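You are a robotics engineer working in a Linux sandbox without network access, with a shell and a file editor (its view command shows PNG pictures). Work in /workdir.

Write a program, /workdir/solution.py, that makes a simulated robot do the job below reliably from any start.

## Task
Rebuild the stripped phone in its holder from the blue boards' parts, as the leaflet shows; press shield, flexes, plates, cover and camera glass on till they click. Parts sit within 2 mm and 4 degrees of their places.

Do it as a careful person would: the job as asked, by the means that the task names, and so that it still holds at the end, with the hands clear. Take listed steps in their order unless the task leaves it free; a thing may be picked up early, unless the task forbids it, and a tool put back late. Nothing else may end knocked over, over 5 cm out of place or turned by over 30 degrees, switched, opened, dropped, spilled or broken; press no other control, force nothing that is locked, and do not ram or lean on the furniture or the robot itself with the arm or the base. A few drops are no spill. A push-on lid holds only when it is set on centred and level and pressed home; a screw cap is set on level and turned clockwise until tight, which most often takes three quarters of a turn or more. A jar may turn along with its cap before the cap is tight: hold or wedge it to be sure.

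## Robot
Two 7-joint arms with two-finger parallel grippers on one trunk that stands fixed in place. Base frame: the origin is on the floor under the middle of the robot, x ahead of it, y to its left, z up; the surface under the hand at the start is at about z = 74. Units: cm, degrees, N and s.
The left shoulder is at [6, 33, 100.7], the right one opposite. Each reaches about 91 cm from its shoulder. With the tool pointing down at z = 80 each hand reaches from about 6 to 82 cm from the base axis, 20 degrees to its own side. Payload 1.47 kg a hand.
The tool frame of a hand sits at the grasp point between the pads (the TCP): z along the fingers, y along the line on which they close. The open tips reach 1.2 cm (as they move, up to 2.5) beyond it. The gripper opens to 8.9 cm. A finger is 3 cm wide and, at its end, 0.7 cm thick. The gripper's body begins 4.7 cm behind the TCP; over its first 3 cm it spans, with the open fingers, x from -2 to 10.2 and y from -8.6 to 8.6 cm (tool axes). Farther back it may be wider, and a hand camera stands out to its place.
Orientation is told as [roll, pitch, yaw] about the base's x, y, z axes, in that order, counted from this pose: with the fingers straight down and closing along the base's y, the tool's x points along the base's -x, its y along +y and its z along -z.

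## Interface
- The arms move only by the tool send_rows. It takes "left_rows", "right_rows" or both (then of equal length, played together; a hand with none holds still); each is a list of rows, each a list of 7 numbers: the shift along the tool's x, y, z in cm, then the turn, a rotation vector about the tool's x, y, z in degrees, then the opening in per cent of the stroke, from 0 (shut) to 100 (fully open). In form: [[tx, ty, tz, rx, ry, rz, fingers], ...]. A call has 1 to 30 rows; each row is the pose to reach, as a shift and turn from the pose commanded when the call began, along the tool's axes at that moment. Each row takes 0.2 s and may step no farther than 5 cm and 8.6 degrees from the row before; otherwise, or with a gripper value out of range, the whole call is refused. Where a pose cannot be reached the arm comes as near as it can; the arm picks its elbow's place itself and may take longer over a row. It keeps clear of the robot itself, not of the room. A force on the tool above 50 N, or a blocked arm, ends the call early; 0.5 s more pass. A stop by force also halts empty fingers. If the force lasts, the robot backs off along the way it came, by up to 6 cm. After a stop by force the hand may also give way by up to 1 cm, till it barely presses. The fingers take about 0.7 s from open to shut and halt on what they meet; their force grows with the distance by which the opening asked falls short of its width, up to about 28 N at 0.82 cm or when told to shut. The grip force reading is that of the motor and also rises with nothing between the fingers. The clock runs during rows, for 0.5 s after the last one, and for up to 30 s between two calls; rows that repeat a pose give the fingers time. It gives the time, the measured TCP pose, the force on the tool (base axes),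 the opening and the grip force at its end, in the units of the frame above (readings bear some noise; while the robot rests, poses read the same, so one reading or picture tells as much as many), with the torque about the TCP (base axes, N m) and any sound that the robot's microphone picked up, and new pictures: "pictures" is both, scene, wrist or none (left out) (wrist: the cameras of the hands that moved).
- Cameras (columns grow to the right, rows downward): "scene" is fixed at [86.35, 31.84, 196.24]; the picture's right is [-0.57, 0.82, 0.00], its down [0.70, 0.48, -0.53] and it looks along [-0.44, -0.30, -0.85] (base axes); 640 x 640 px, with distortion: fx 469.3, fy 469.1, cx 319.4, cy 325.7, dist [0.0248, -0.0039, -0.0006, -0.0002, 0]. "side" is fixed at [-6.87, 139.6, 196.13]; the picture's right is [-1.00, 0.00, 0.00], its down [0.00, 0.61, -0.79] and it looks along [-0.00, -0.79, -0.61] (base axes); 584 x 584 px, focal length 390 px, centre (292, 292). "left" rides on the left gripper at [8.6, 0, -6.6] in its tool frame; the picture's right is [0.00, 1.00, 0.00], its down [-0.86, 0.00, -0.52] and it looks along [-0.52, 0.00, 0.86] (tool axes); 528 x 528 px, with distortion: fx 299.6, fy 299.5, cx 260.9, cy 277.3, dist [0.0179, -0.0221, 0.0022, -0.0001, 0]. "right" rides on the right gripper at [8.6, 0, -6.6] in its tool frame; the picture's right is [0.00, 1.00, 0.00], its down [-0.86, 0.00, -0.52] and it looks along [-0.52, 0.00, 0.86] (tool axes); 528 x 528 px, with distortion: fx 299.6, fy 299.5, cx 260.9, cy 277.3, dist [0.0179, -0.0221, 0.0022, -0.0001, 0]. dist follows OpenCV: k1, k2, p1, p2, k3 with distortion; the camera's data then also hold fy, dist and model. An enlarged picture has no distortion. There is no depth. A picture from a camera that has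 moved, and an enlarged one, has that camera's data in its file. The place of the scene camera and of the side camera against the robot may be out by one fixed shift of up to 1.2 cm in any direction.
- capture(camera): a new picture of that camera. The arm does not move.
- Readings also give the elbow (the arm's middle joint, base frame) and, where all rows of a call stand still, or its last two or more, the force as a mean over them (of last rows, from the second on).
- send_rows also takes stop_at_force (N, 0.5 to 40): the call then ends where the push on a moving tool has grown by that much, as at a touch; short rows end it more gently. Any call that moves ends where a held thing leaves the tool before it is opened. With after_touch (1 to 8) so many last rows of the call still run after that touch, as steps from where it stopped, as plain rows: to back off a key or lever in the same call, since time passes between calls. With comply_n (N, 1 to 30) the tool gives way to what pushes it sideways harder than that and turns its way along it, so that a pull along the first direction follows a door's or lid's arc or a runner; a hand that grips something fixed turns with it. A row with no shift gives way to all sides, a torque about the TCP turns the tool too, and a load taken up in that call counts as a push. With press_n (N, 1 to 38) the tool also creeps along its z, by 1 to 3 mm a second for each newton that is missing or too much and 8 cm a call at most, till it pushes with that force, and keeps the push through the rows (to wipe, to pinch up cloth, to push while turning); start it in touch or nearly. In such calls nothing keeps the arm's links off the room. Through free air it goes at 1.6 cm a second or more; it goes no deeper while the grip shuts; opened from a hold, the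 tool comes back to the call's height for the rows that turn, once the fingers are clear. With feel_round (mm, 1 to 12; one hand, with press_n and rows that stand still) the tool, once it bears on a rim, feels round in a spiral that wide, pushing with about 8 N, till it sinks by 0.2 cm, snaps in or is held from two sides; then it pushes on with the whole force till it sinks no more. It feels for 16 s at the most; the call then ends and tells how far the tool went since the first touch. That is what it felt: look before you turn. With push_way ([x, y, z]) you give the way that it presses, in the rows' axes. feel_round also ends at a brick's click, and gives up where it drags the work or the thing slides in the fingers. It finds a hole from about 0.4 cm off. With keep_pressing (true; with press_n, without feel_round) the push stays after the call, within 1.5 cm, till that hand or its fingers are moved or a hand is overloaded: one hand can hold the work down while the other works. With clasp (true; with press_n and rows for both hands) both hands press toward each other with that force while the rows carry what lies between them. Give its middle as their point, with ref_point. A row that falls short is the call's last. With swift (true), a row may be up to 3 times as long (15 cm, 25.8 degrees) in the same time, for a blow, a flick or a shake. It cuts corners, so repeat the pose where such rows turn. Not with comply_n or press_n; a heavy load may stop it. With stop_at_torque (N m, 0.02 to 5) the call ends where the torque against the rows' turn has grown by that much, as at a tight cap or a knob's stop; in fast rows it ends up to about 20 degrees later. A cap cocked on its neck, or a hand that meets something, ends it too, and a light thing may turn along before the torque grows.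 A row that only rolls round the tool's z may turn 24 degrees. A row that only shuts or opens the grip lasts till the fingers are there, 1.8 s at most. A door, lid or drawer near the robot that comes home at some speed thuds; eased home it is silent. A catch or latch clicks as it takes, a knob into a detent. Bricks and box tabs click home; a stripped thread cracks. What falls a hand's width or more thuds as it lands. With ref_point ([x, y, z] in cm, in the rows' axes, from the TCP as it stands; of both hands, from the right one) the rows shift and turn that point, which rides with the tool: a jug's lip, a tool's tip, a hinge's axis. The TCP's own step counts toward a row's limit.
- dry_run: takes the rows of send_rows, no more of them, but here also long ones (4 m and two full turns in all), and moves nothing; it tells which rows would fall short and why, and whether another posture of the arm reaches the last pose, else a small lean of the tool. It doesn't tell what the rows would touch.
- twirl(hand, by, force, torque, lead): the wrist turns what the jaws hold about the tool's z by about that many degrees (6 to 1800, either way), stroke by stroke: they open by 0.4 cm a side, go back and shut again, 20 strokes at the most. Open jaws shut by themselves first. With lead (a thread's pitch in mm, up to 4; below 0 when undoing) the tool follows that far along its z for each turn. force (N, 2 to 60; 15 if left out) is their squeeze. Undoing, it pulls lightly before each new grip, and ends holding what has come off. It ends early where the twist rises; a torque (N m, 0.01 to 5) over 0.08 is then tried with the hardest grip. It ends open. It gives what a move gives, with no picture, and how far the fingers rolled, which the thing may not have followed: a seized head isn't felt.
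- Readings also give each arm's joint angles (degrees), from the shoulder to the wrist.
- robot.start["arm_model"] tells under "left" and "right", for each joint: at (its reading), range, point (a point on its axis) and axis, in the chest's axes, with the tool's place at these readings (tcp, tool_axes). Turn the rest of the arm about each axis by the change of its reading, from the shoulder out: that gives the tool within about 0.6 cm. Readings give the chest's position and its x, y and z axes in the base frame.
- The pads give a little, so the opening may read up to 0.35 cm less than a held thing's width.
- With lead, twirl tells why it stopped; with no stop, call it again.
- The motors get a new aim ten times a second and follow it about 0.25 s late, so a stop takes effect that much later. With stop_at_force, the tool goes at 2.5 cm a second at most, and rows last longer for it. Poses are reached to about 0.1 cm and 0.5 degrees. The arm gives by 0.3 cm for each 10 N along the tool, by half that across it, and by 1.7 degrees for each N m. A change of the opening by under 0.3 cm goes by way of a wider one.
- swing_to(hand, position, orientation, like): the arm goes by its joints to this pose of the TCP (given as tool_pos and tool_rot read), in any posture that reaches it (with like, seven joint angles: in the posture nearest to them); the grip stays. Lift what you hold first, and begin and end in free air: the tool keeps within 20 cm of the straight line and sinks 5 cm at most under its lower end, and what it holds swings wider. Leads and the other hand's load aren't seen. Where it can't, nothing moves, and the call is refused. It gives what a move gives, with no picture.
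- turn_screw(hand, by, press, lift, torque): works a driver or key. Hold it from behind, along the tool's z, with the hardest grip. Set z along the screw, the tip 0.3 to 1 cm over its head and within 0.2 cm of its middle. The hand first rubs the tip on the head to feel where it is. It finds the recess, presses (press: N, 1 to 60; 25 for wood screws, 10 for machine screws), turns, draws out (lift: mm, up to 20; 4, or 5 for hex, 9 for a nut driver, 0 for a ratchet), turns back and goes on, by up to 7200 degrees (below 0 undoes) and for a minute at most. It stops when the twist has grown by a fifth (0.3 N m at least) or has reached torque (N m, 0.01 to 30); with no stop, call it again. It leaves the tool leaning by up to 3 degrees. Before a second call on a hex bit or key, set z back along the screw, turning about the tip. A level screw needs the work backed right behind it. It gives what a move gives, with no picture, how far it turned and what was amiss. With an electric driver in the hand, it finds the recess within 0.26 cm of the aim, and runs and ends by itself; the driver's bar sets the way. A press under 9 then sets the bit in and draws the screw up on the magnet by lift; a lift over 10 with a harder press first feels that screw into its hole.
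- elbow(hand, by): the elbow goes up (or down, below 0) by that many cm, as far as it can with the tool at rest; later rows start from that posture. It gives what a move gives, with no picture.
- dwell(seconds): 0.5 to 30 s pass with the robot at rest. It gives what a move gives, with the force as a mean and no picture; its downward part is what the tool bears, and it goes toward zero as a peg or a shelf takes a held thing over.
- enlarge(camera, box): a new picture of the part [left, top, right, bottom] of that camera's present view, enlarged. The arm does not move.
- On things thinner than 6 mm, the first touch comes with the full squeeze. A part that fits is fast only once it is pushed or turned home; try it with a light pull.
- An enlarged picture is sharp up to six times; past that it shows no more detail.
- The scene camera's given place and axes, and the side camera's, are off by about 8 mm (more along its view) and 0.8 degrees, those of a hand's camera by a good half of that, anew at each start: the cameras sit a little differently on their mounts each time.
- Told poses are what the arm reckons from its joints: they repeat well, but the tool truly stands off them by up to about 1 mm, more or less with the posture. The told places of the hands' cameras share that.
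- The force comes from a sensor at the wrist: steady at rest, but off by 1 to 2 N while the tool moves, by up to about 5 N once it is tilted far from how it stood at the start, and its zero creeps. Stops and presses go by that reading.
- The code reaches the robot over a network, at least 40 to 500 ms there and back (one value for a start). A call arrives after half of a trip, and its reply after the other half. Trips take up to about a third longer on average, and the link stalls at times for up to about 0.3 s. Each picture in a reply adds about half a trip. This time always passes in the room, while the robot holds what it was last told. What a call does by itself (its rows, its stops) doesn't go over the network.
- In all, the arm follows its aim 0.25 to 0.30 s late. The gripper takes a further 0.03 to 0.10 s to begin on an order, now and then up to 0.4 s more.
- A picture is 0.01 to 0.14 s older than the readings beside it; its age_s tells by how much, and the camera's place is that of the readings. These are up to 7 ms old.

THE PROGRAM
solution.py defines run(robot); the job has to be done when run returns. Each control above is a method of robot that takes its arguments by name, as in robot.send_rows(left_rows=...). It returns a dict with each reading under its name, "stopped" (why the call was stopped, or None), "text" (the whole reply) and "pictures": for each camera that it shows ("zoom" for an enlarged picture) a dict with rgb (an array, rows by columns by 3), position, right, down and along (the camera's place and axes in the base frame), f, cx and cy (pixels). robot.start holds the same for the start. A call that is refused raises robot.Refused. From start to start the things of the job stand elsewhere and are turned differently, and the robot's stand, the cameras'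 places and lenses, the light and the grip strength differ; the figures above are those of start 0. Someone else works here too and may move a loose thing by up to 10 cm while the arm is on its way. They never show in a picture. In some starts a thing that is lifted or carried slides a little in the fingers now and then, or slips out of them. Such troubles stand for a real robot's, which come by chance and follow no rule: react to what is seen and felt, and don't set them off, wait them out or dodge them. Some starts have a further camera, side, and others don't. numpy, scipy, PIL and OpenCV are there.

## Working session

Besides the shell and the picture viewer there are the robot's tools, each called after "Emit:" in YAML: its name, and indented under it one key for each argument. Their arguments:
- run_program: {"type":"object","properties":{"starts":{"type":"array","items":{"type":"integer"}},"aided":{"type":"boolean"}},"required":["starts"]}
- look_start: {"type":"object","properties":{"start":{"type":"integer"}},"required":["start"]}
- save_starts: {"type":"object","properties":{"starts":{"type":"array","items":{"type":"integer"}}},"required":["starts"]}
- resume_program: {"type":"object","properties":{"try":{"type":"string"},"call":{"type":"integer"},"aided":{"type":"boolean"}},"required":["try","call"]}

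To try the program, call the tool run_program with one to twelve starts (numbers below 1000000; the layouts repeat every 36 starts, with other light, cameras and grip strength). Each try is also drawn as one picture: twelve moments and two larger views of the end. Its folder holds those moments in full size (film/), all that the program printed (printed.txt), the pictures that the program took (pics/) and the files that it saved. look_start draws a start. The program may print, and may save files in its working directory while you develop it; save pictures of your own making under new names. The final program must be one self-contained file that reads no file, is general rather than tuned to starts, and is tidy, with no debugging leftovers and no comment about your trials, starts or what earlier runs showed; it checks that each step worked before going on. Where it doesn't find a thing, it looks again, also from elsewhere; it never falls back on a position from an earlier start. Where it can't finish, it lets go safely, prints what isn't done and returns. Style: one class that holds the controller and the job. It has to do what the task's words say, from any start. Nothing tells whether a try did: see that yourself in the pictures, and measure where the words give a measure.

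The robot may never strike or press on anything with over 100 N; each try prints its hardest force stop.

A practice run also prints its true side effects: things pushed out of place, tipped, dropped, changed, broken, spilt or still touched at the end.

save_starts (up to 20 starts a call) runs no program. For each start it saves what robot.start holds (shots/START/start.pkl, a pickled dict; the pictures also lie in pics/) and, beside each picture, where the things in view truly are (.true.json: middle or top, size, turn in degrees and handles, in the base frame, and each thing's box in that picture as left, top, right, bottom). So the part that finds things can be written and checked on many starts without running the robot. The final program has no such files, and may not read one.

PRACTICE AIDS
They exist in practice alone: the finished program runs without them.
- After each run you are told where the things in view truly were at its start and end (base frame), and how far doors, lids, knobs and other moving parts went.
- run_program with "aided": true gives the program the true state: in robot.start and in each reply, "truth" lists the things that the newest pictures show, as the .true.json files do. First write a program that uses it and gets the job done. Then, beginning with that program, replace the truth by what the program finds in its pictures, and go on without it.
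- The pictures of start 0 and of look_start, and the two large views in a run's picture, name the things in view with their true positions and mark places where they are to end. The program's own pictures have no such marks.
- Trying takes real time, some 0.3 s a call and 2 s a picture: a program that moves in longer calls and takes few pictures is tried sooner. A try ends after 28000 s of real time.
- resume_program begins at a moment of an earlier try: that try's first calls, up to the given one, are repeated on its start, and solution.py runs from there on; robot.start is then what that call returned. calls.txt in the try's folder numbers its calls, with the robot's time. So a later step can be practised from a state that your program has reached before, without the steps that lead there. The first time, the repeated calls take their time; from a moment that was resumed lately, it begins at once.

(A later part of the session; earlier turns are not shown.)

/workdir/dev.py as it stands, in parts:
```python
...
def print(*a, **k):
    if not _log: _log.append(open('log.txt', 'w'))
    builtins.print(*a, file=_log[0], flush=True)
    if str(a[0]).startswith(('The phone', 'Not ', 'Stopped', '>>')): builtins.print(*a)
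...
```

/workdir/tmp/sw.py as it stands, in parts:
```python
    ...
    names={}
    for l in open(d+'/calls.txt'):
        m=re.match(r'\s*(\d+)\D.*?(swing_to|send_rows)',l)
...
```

View /workdir/runs/053_start187/film.png

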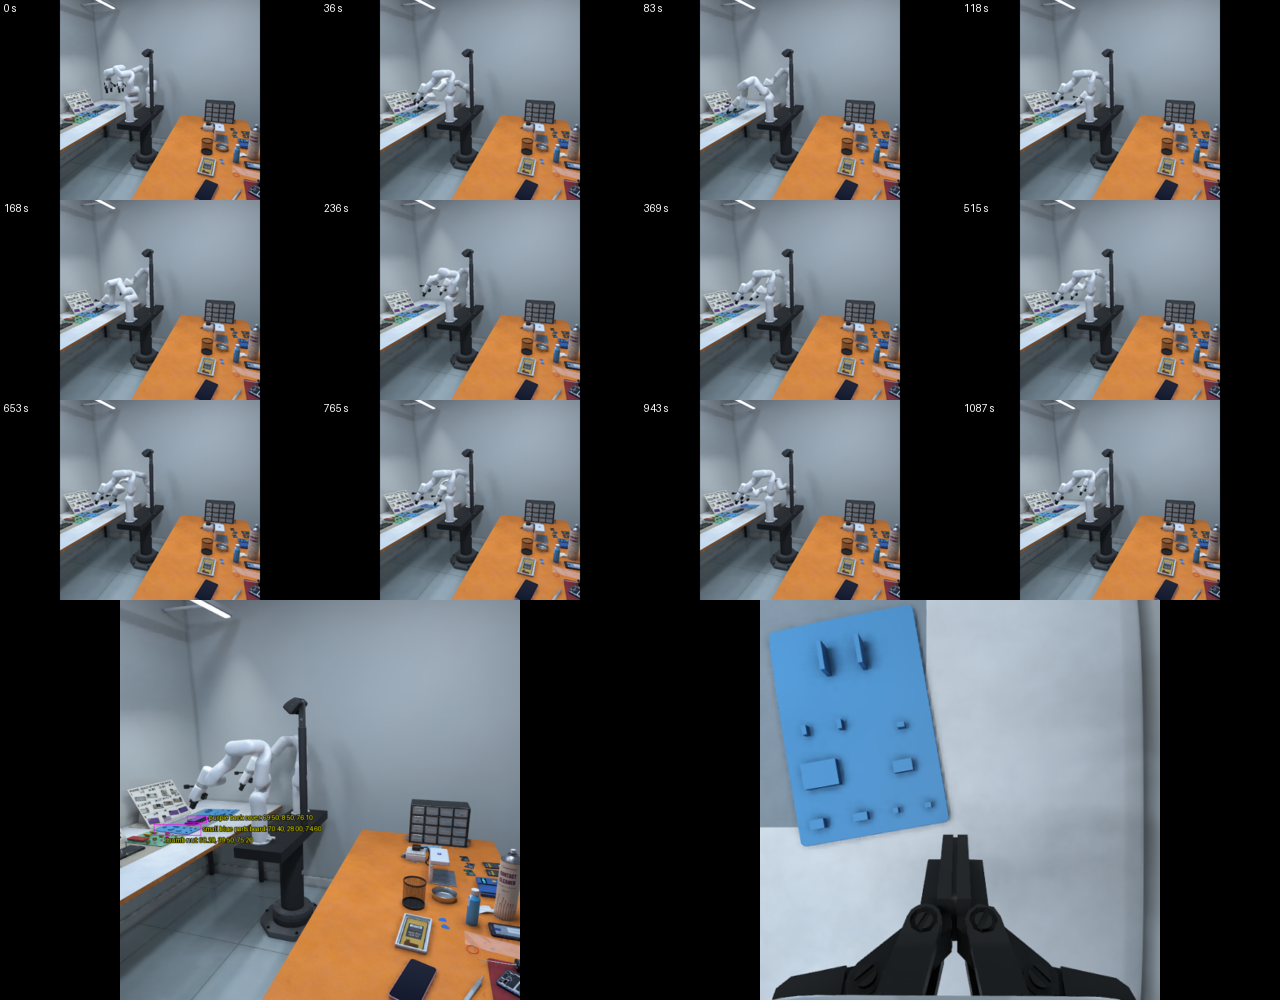

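```bash
cd /workdir && cat > tmp/seq.py <<'E'
import glob,json,os,sys,cv2,numpy as np
A=[];B=[]
for d in sorted(glob.glob('runs/053_*')):
    fs=sorted(glob.glob(d+'/pics/*.png')); calls=[l.split()[-1] for l in open(d+'/calls.txt')]
    caps=[i for i,c in enumerate(calls) if c=='capture']
    # reviews: runs of >=4 enlarges in a row
    rv=[i for i in range(len(calls)-4) if calls[i:i+4]==['enlarge']*4 and calls[i-1]!='enlarge']
    print(d[9:],'captures',len(caps),'dry',calls.count('dry_run'),'gaps',np.diff(caps[6:]+[len(calls)]).tolist(),'reviews',rv)
    zs=[f for f in fs if 'zoom' in f]; en=[i for i,c in enumerate(calls) if c=='enlarge']; assert len(zs)==len(en),(len(zs),len(en))
    six=[i for i in rv if calls[i:i+6]==['enlarge']*6]
    for L,i in ((A,six[-1]),(B,rv[-1])):
        im=cv2.imread(zs[en.index(i)]); h=im.shape[0]; im=cv2.resize(im[int(h*.2):int(h*.8)],(600,360),interpolation=cv2.INTER_AREA); cv2.putText(im,d[-3:],(4,22),0,.8,(0,0,255),2); L.append(im)
for n,L in (('a',A),('b',B)): cv2.imwrite(f'tmp/{n}.png',np.vstack([np.hstack(L[i:i+3]) for i in range(0,12,3)]))
E
python3 tmp/seq.py
```

```text
start182 captures 26 dry 20 gaps [26, 26, 25, 25, 26, 26, 25, 25, 25, 32, 27, 26, 33, 15, 30, 53, 26, 33, 34, 26] reviews [307, 489, 550]
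start183 captures 24 dry 18 gaps [26, 26, 25, 38, 25, 26, 25, 25, 25, 39, 27, 33, 39, 41, 26, 33, 27, 26] reviews [326, 464, 525]
start184 captures 29 dry 22 gaps [26, 26, 25, 25, 25, 26, 25, 25, 25, 15, 44, 50, 27, 26, 32, 15, 33, 30, 53, 33, 33, 27, 26] reviews [383, 597, 665]
start185 captures 24 dry 18 gaps [26, 26, 25, 25, 25, 26, 26, 26, 25, 39, 27, 33, 39, 41, 26, 34, 27, 26] reviews [315, 453, 515]
start186 captures 24 dry 18 gaps [26, 26, 25, 25, 25, 26, 25, 25, 25, 39, 27, 34, 39, 41, 26, 33, 28, 26] reviews [313, 452, 513]
start187 captures 28 dry 21 gaps [26, 26, 25, 26, 25, 26, 25, 25, 25, 40, 43, 22, 43, 57, 51, 59, 40, 41, 26, 33, 27, 26] reviews [315, 669, 730]
start188 captures 25 dry 20 gaps [26, 26, 15, 41, 25, 25, 26, 25, 25, 25, 32, 27, 42, 33, 34, 33, 33, 27, 26] reviews [337, 471, 539]
start189 captures 24 dry 18 gaps [26, 26, 25, 25, 25, 26, 25, 25, 26, 32, 27, 33, 32, 41, 26, 33, 27, 26] reviews [307, 438, 499]
start190 captures 24 dry 18 gaps [26, 26, 25, 25, 25, 26, 25, 25, 25, 32, 27, 27, 32, 34, 33, 33, 27, 26] reviews [306, 424, 492]
start191 captures 24 dry 18 gaps [33, 26, 25, 25, 33, 33, 25, 25, 25, 32, 27, 26, 32, 34, 26, 33, 27, 26] reviews [328, 445, 506]
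start192 captures 24 dry 18 gaps [26, 26, 26, 25, 26, 26, 25, 25, 25, 39, 27, 33, 40, 41, 26, 33, 27, 26] reviews [315, 454, 515]
start193 captures 24 dry 18 gaps [26, 26, 25, 25, 25, 26, 25, 25, 26, 39, 27, 33, 39, 41, 26, 33, 28, 26] reviews [314, 452, 513]
```

View /workdir/tmp/a.png

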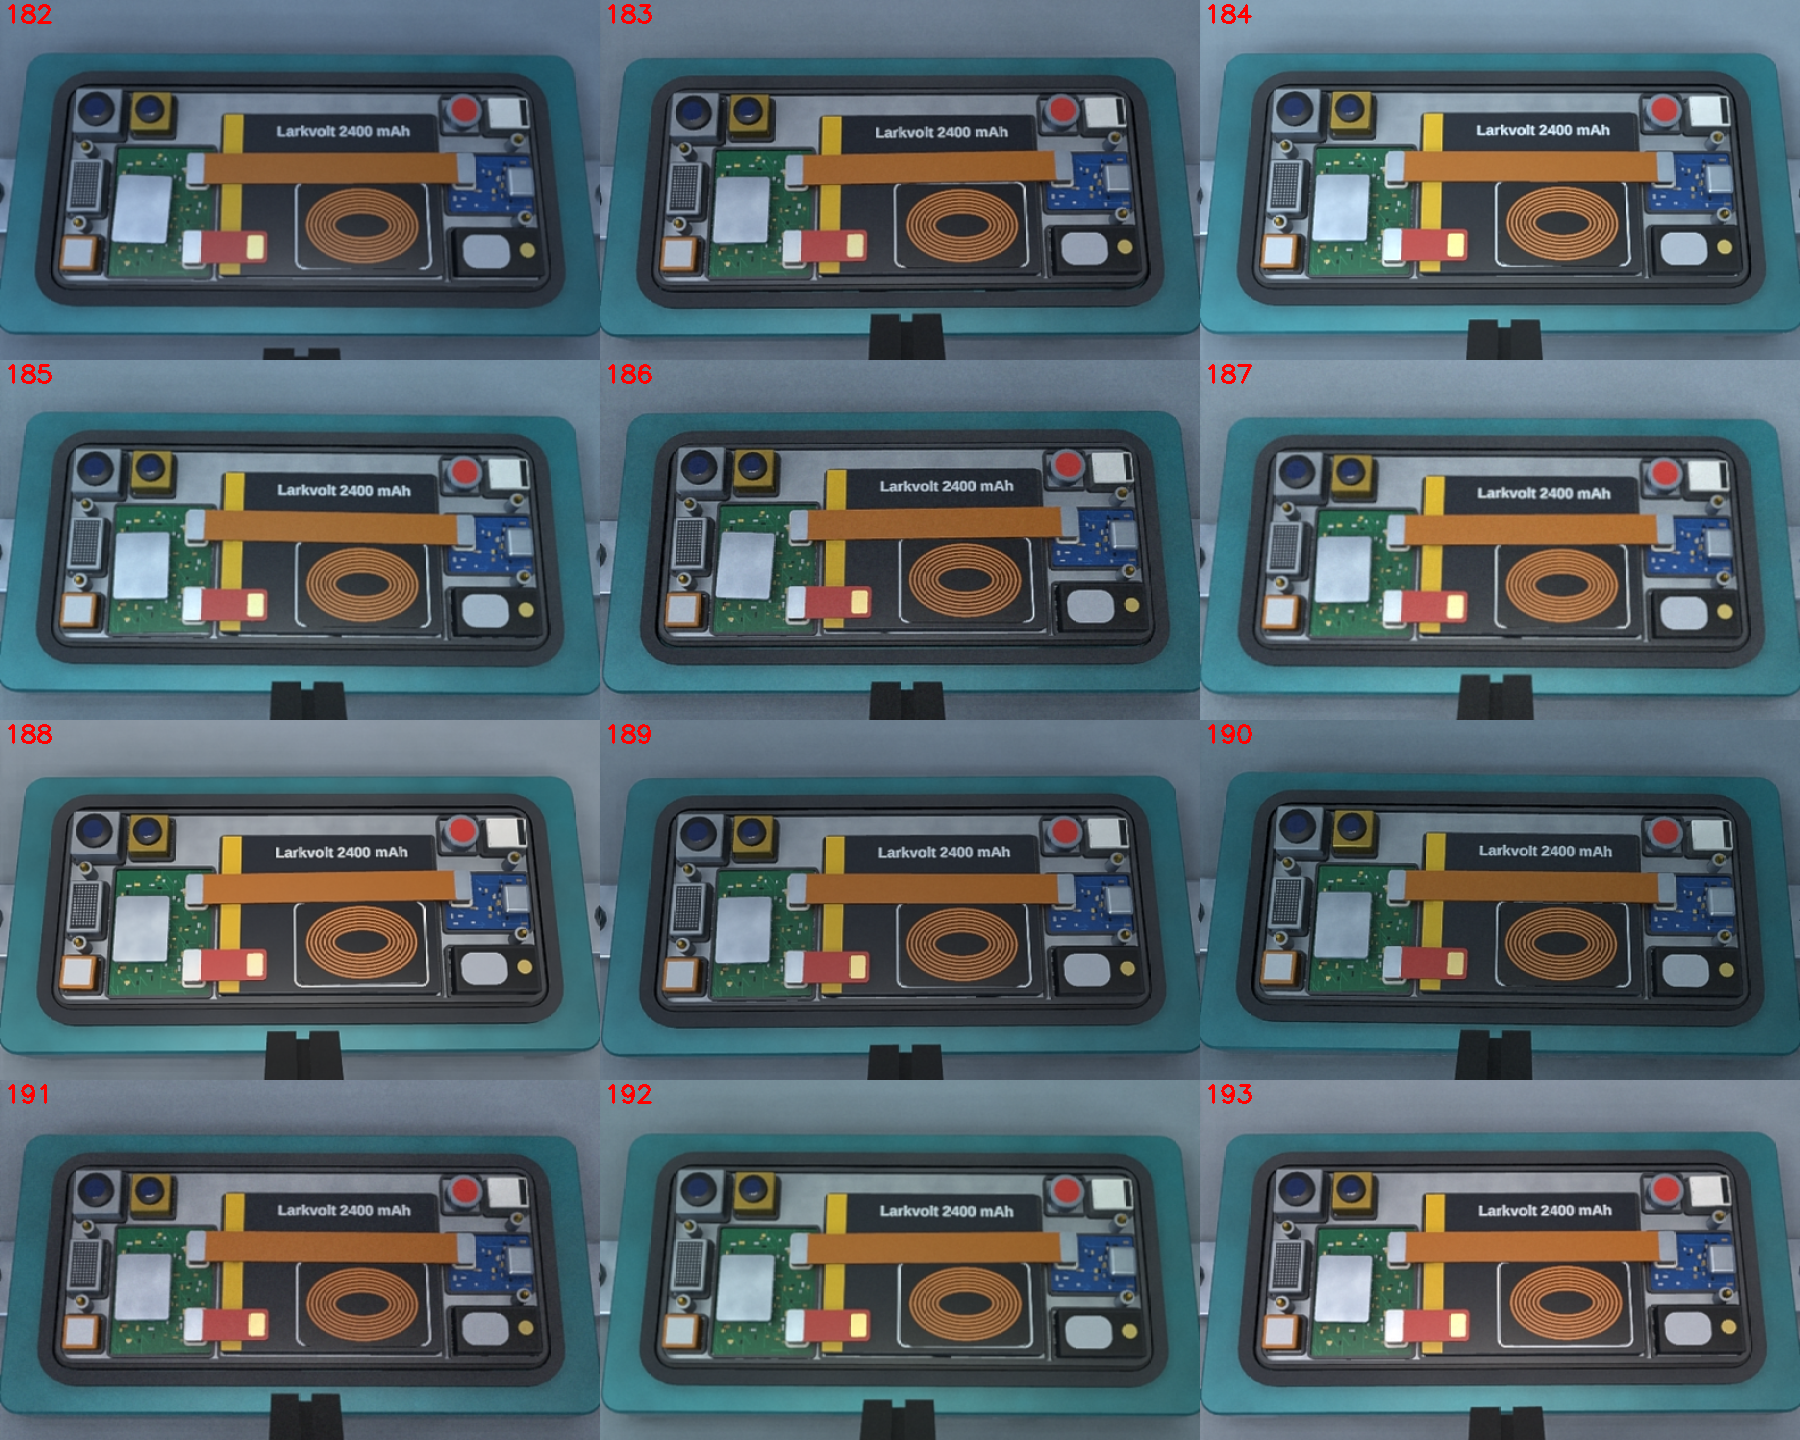

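View /workdir/tmp/b.png

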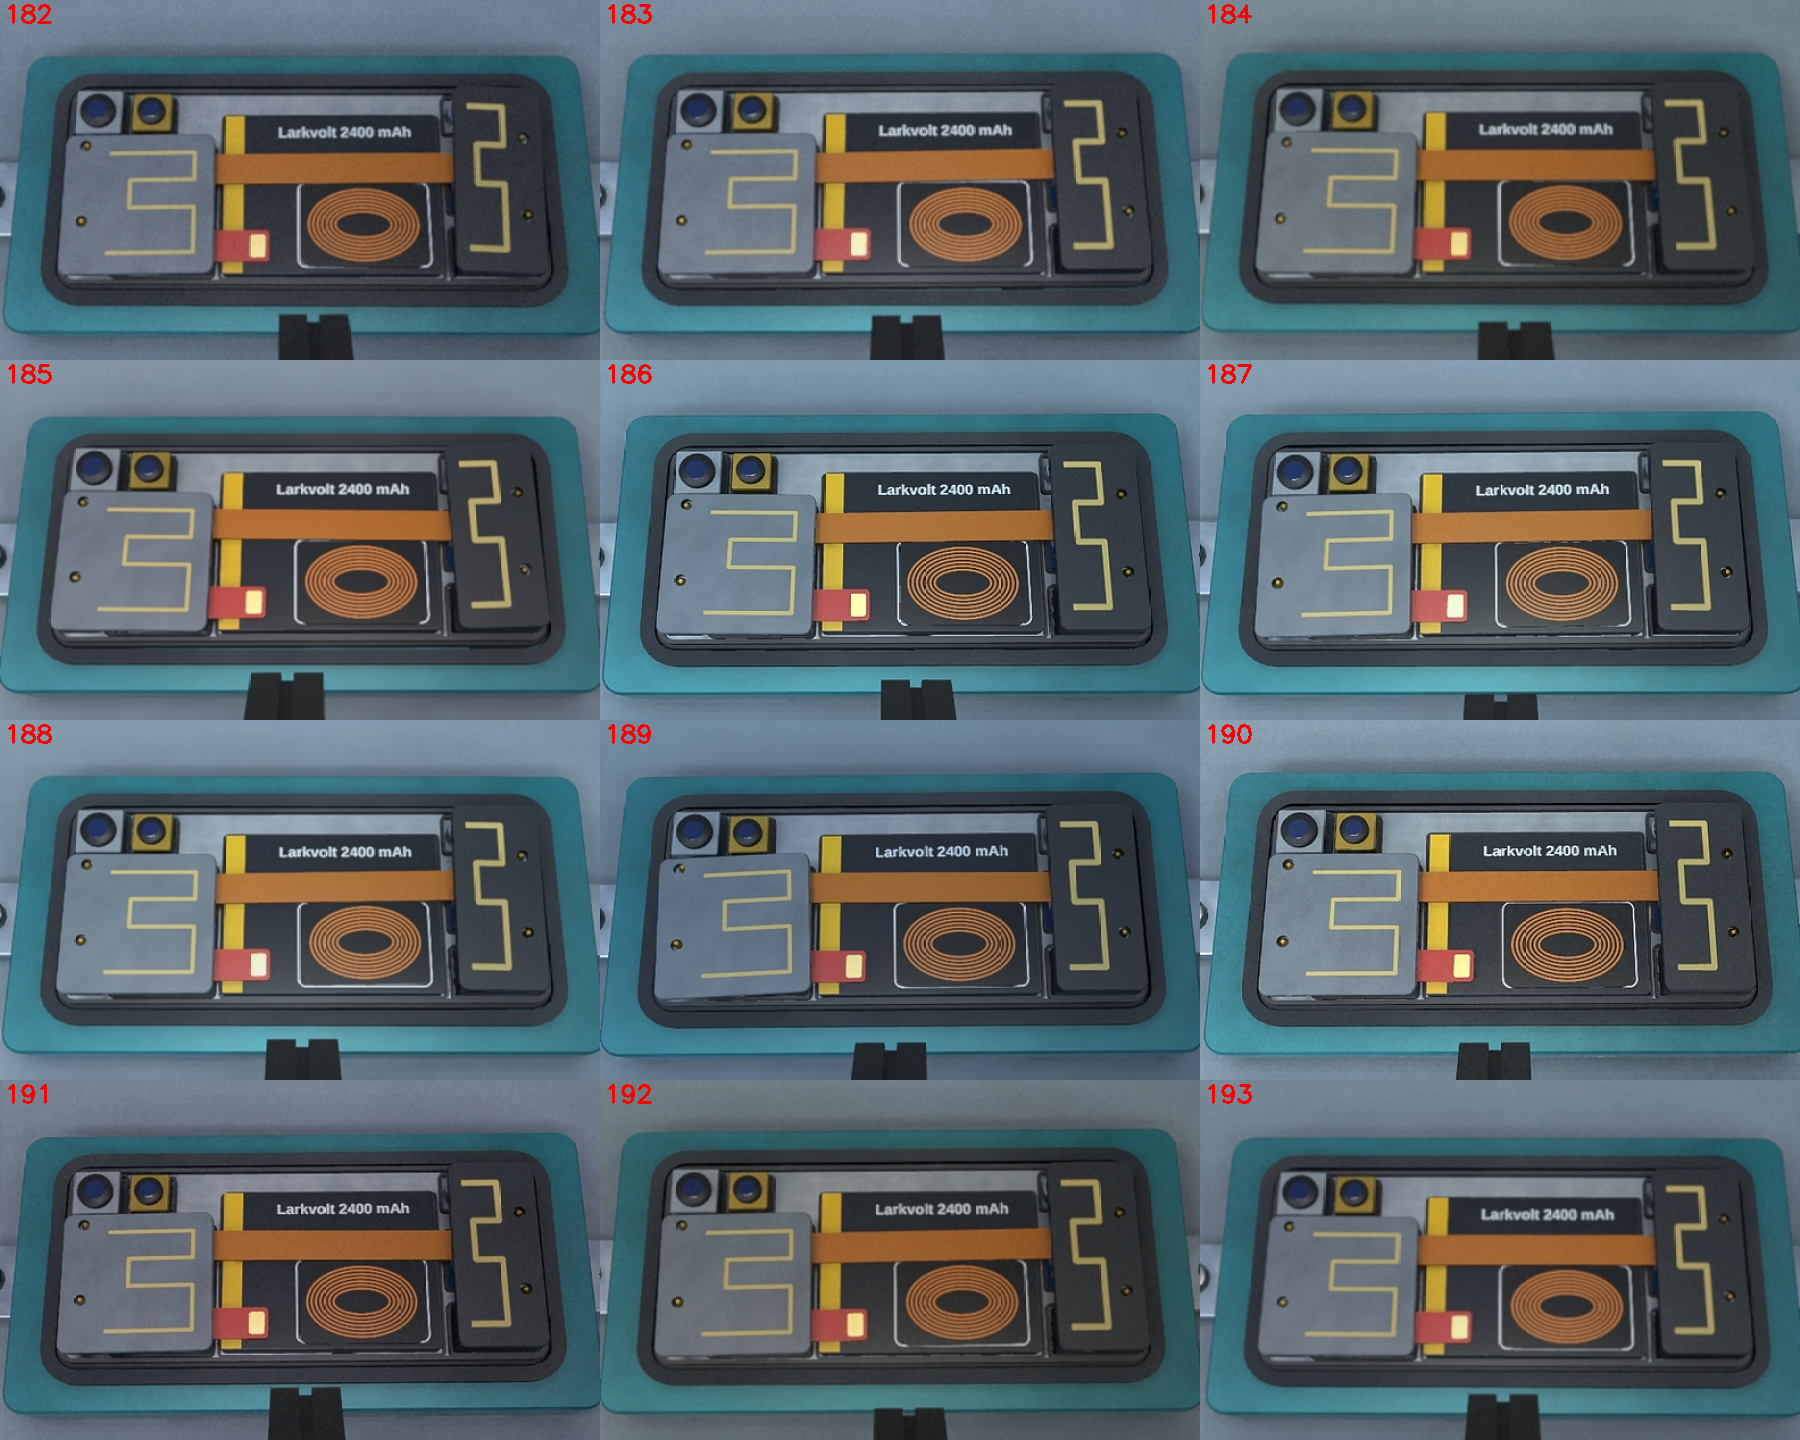

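```bash
cd /workdir && cat > tmp/seq2.py <<'E'
import glob,cv2,numpy as np
ev={182:[13,14,15],184:[9,10,11,15,16,17],187:[10,11,12,13,14,15,16],188:[2,3,12,13]}
L=[]
for s,ks in ev.items():
    d=f'runs/053_start{s}'; fs=[f for f in sorted(glob.glob(d+'/pics/*.png')) if 'zoom' not in f and not f.split('/')[-1].startswith('000')]
    fs=[f for f in fs if 'left' in f or 'right' in f]; print(s,len(fs))
    for k in ks:
        im=cv2.imread(fs[6+k])[20:380,40:490].copy(); cv2.putText(im,f'{s} #{k}',(4,22),0,.7,(0,0,255),2); L.append(im)
L+=[L[0]*0]*(-len(L)%4)
cv2.imwrite('tmp/a.png',np.vstack([np.hstack(L[i:i+4]) for i in range(0,len(L),4)]))
E
python3 tmp/seq2.py
```

```text
182 26
184 29
187 28
188 25
```

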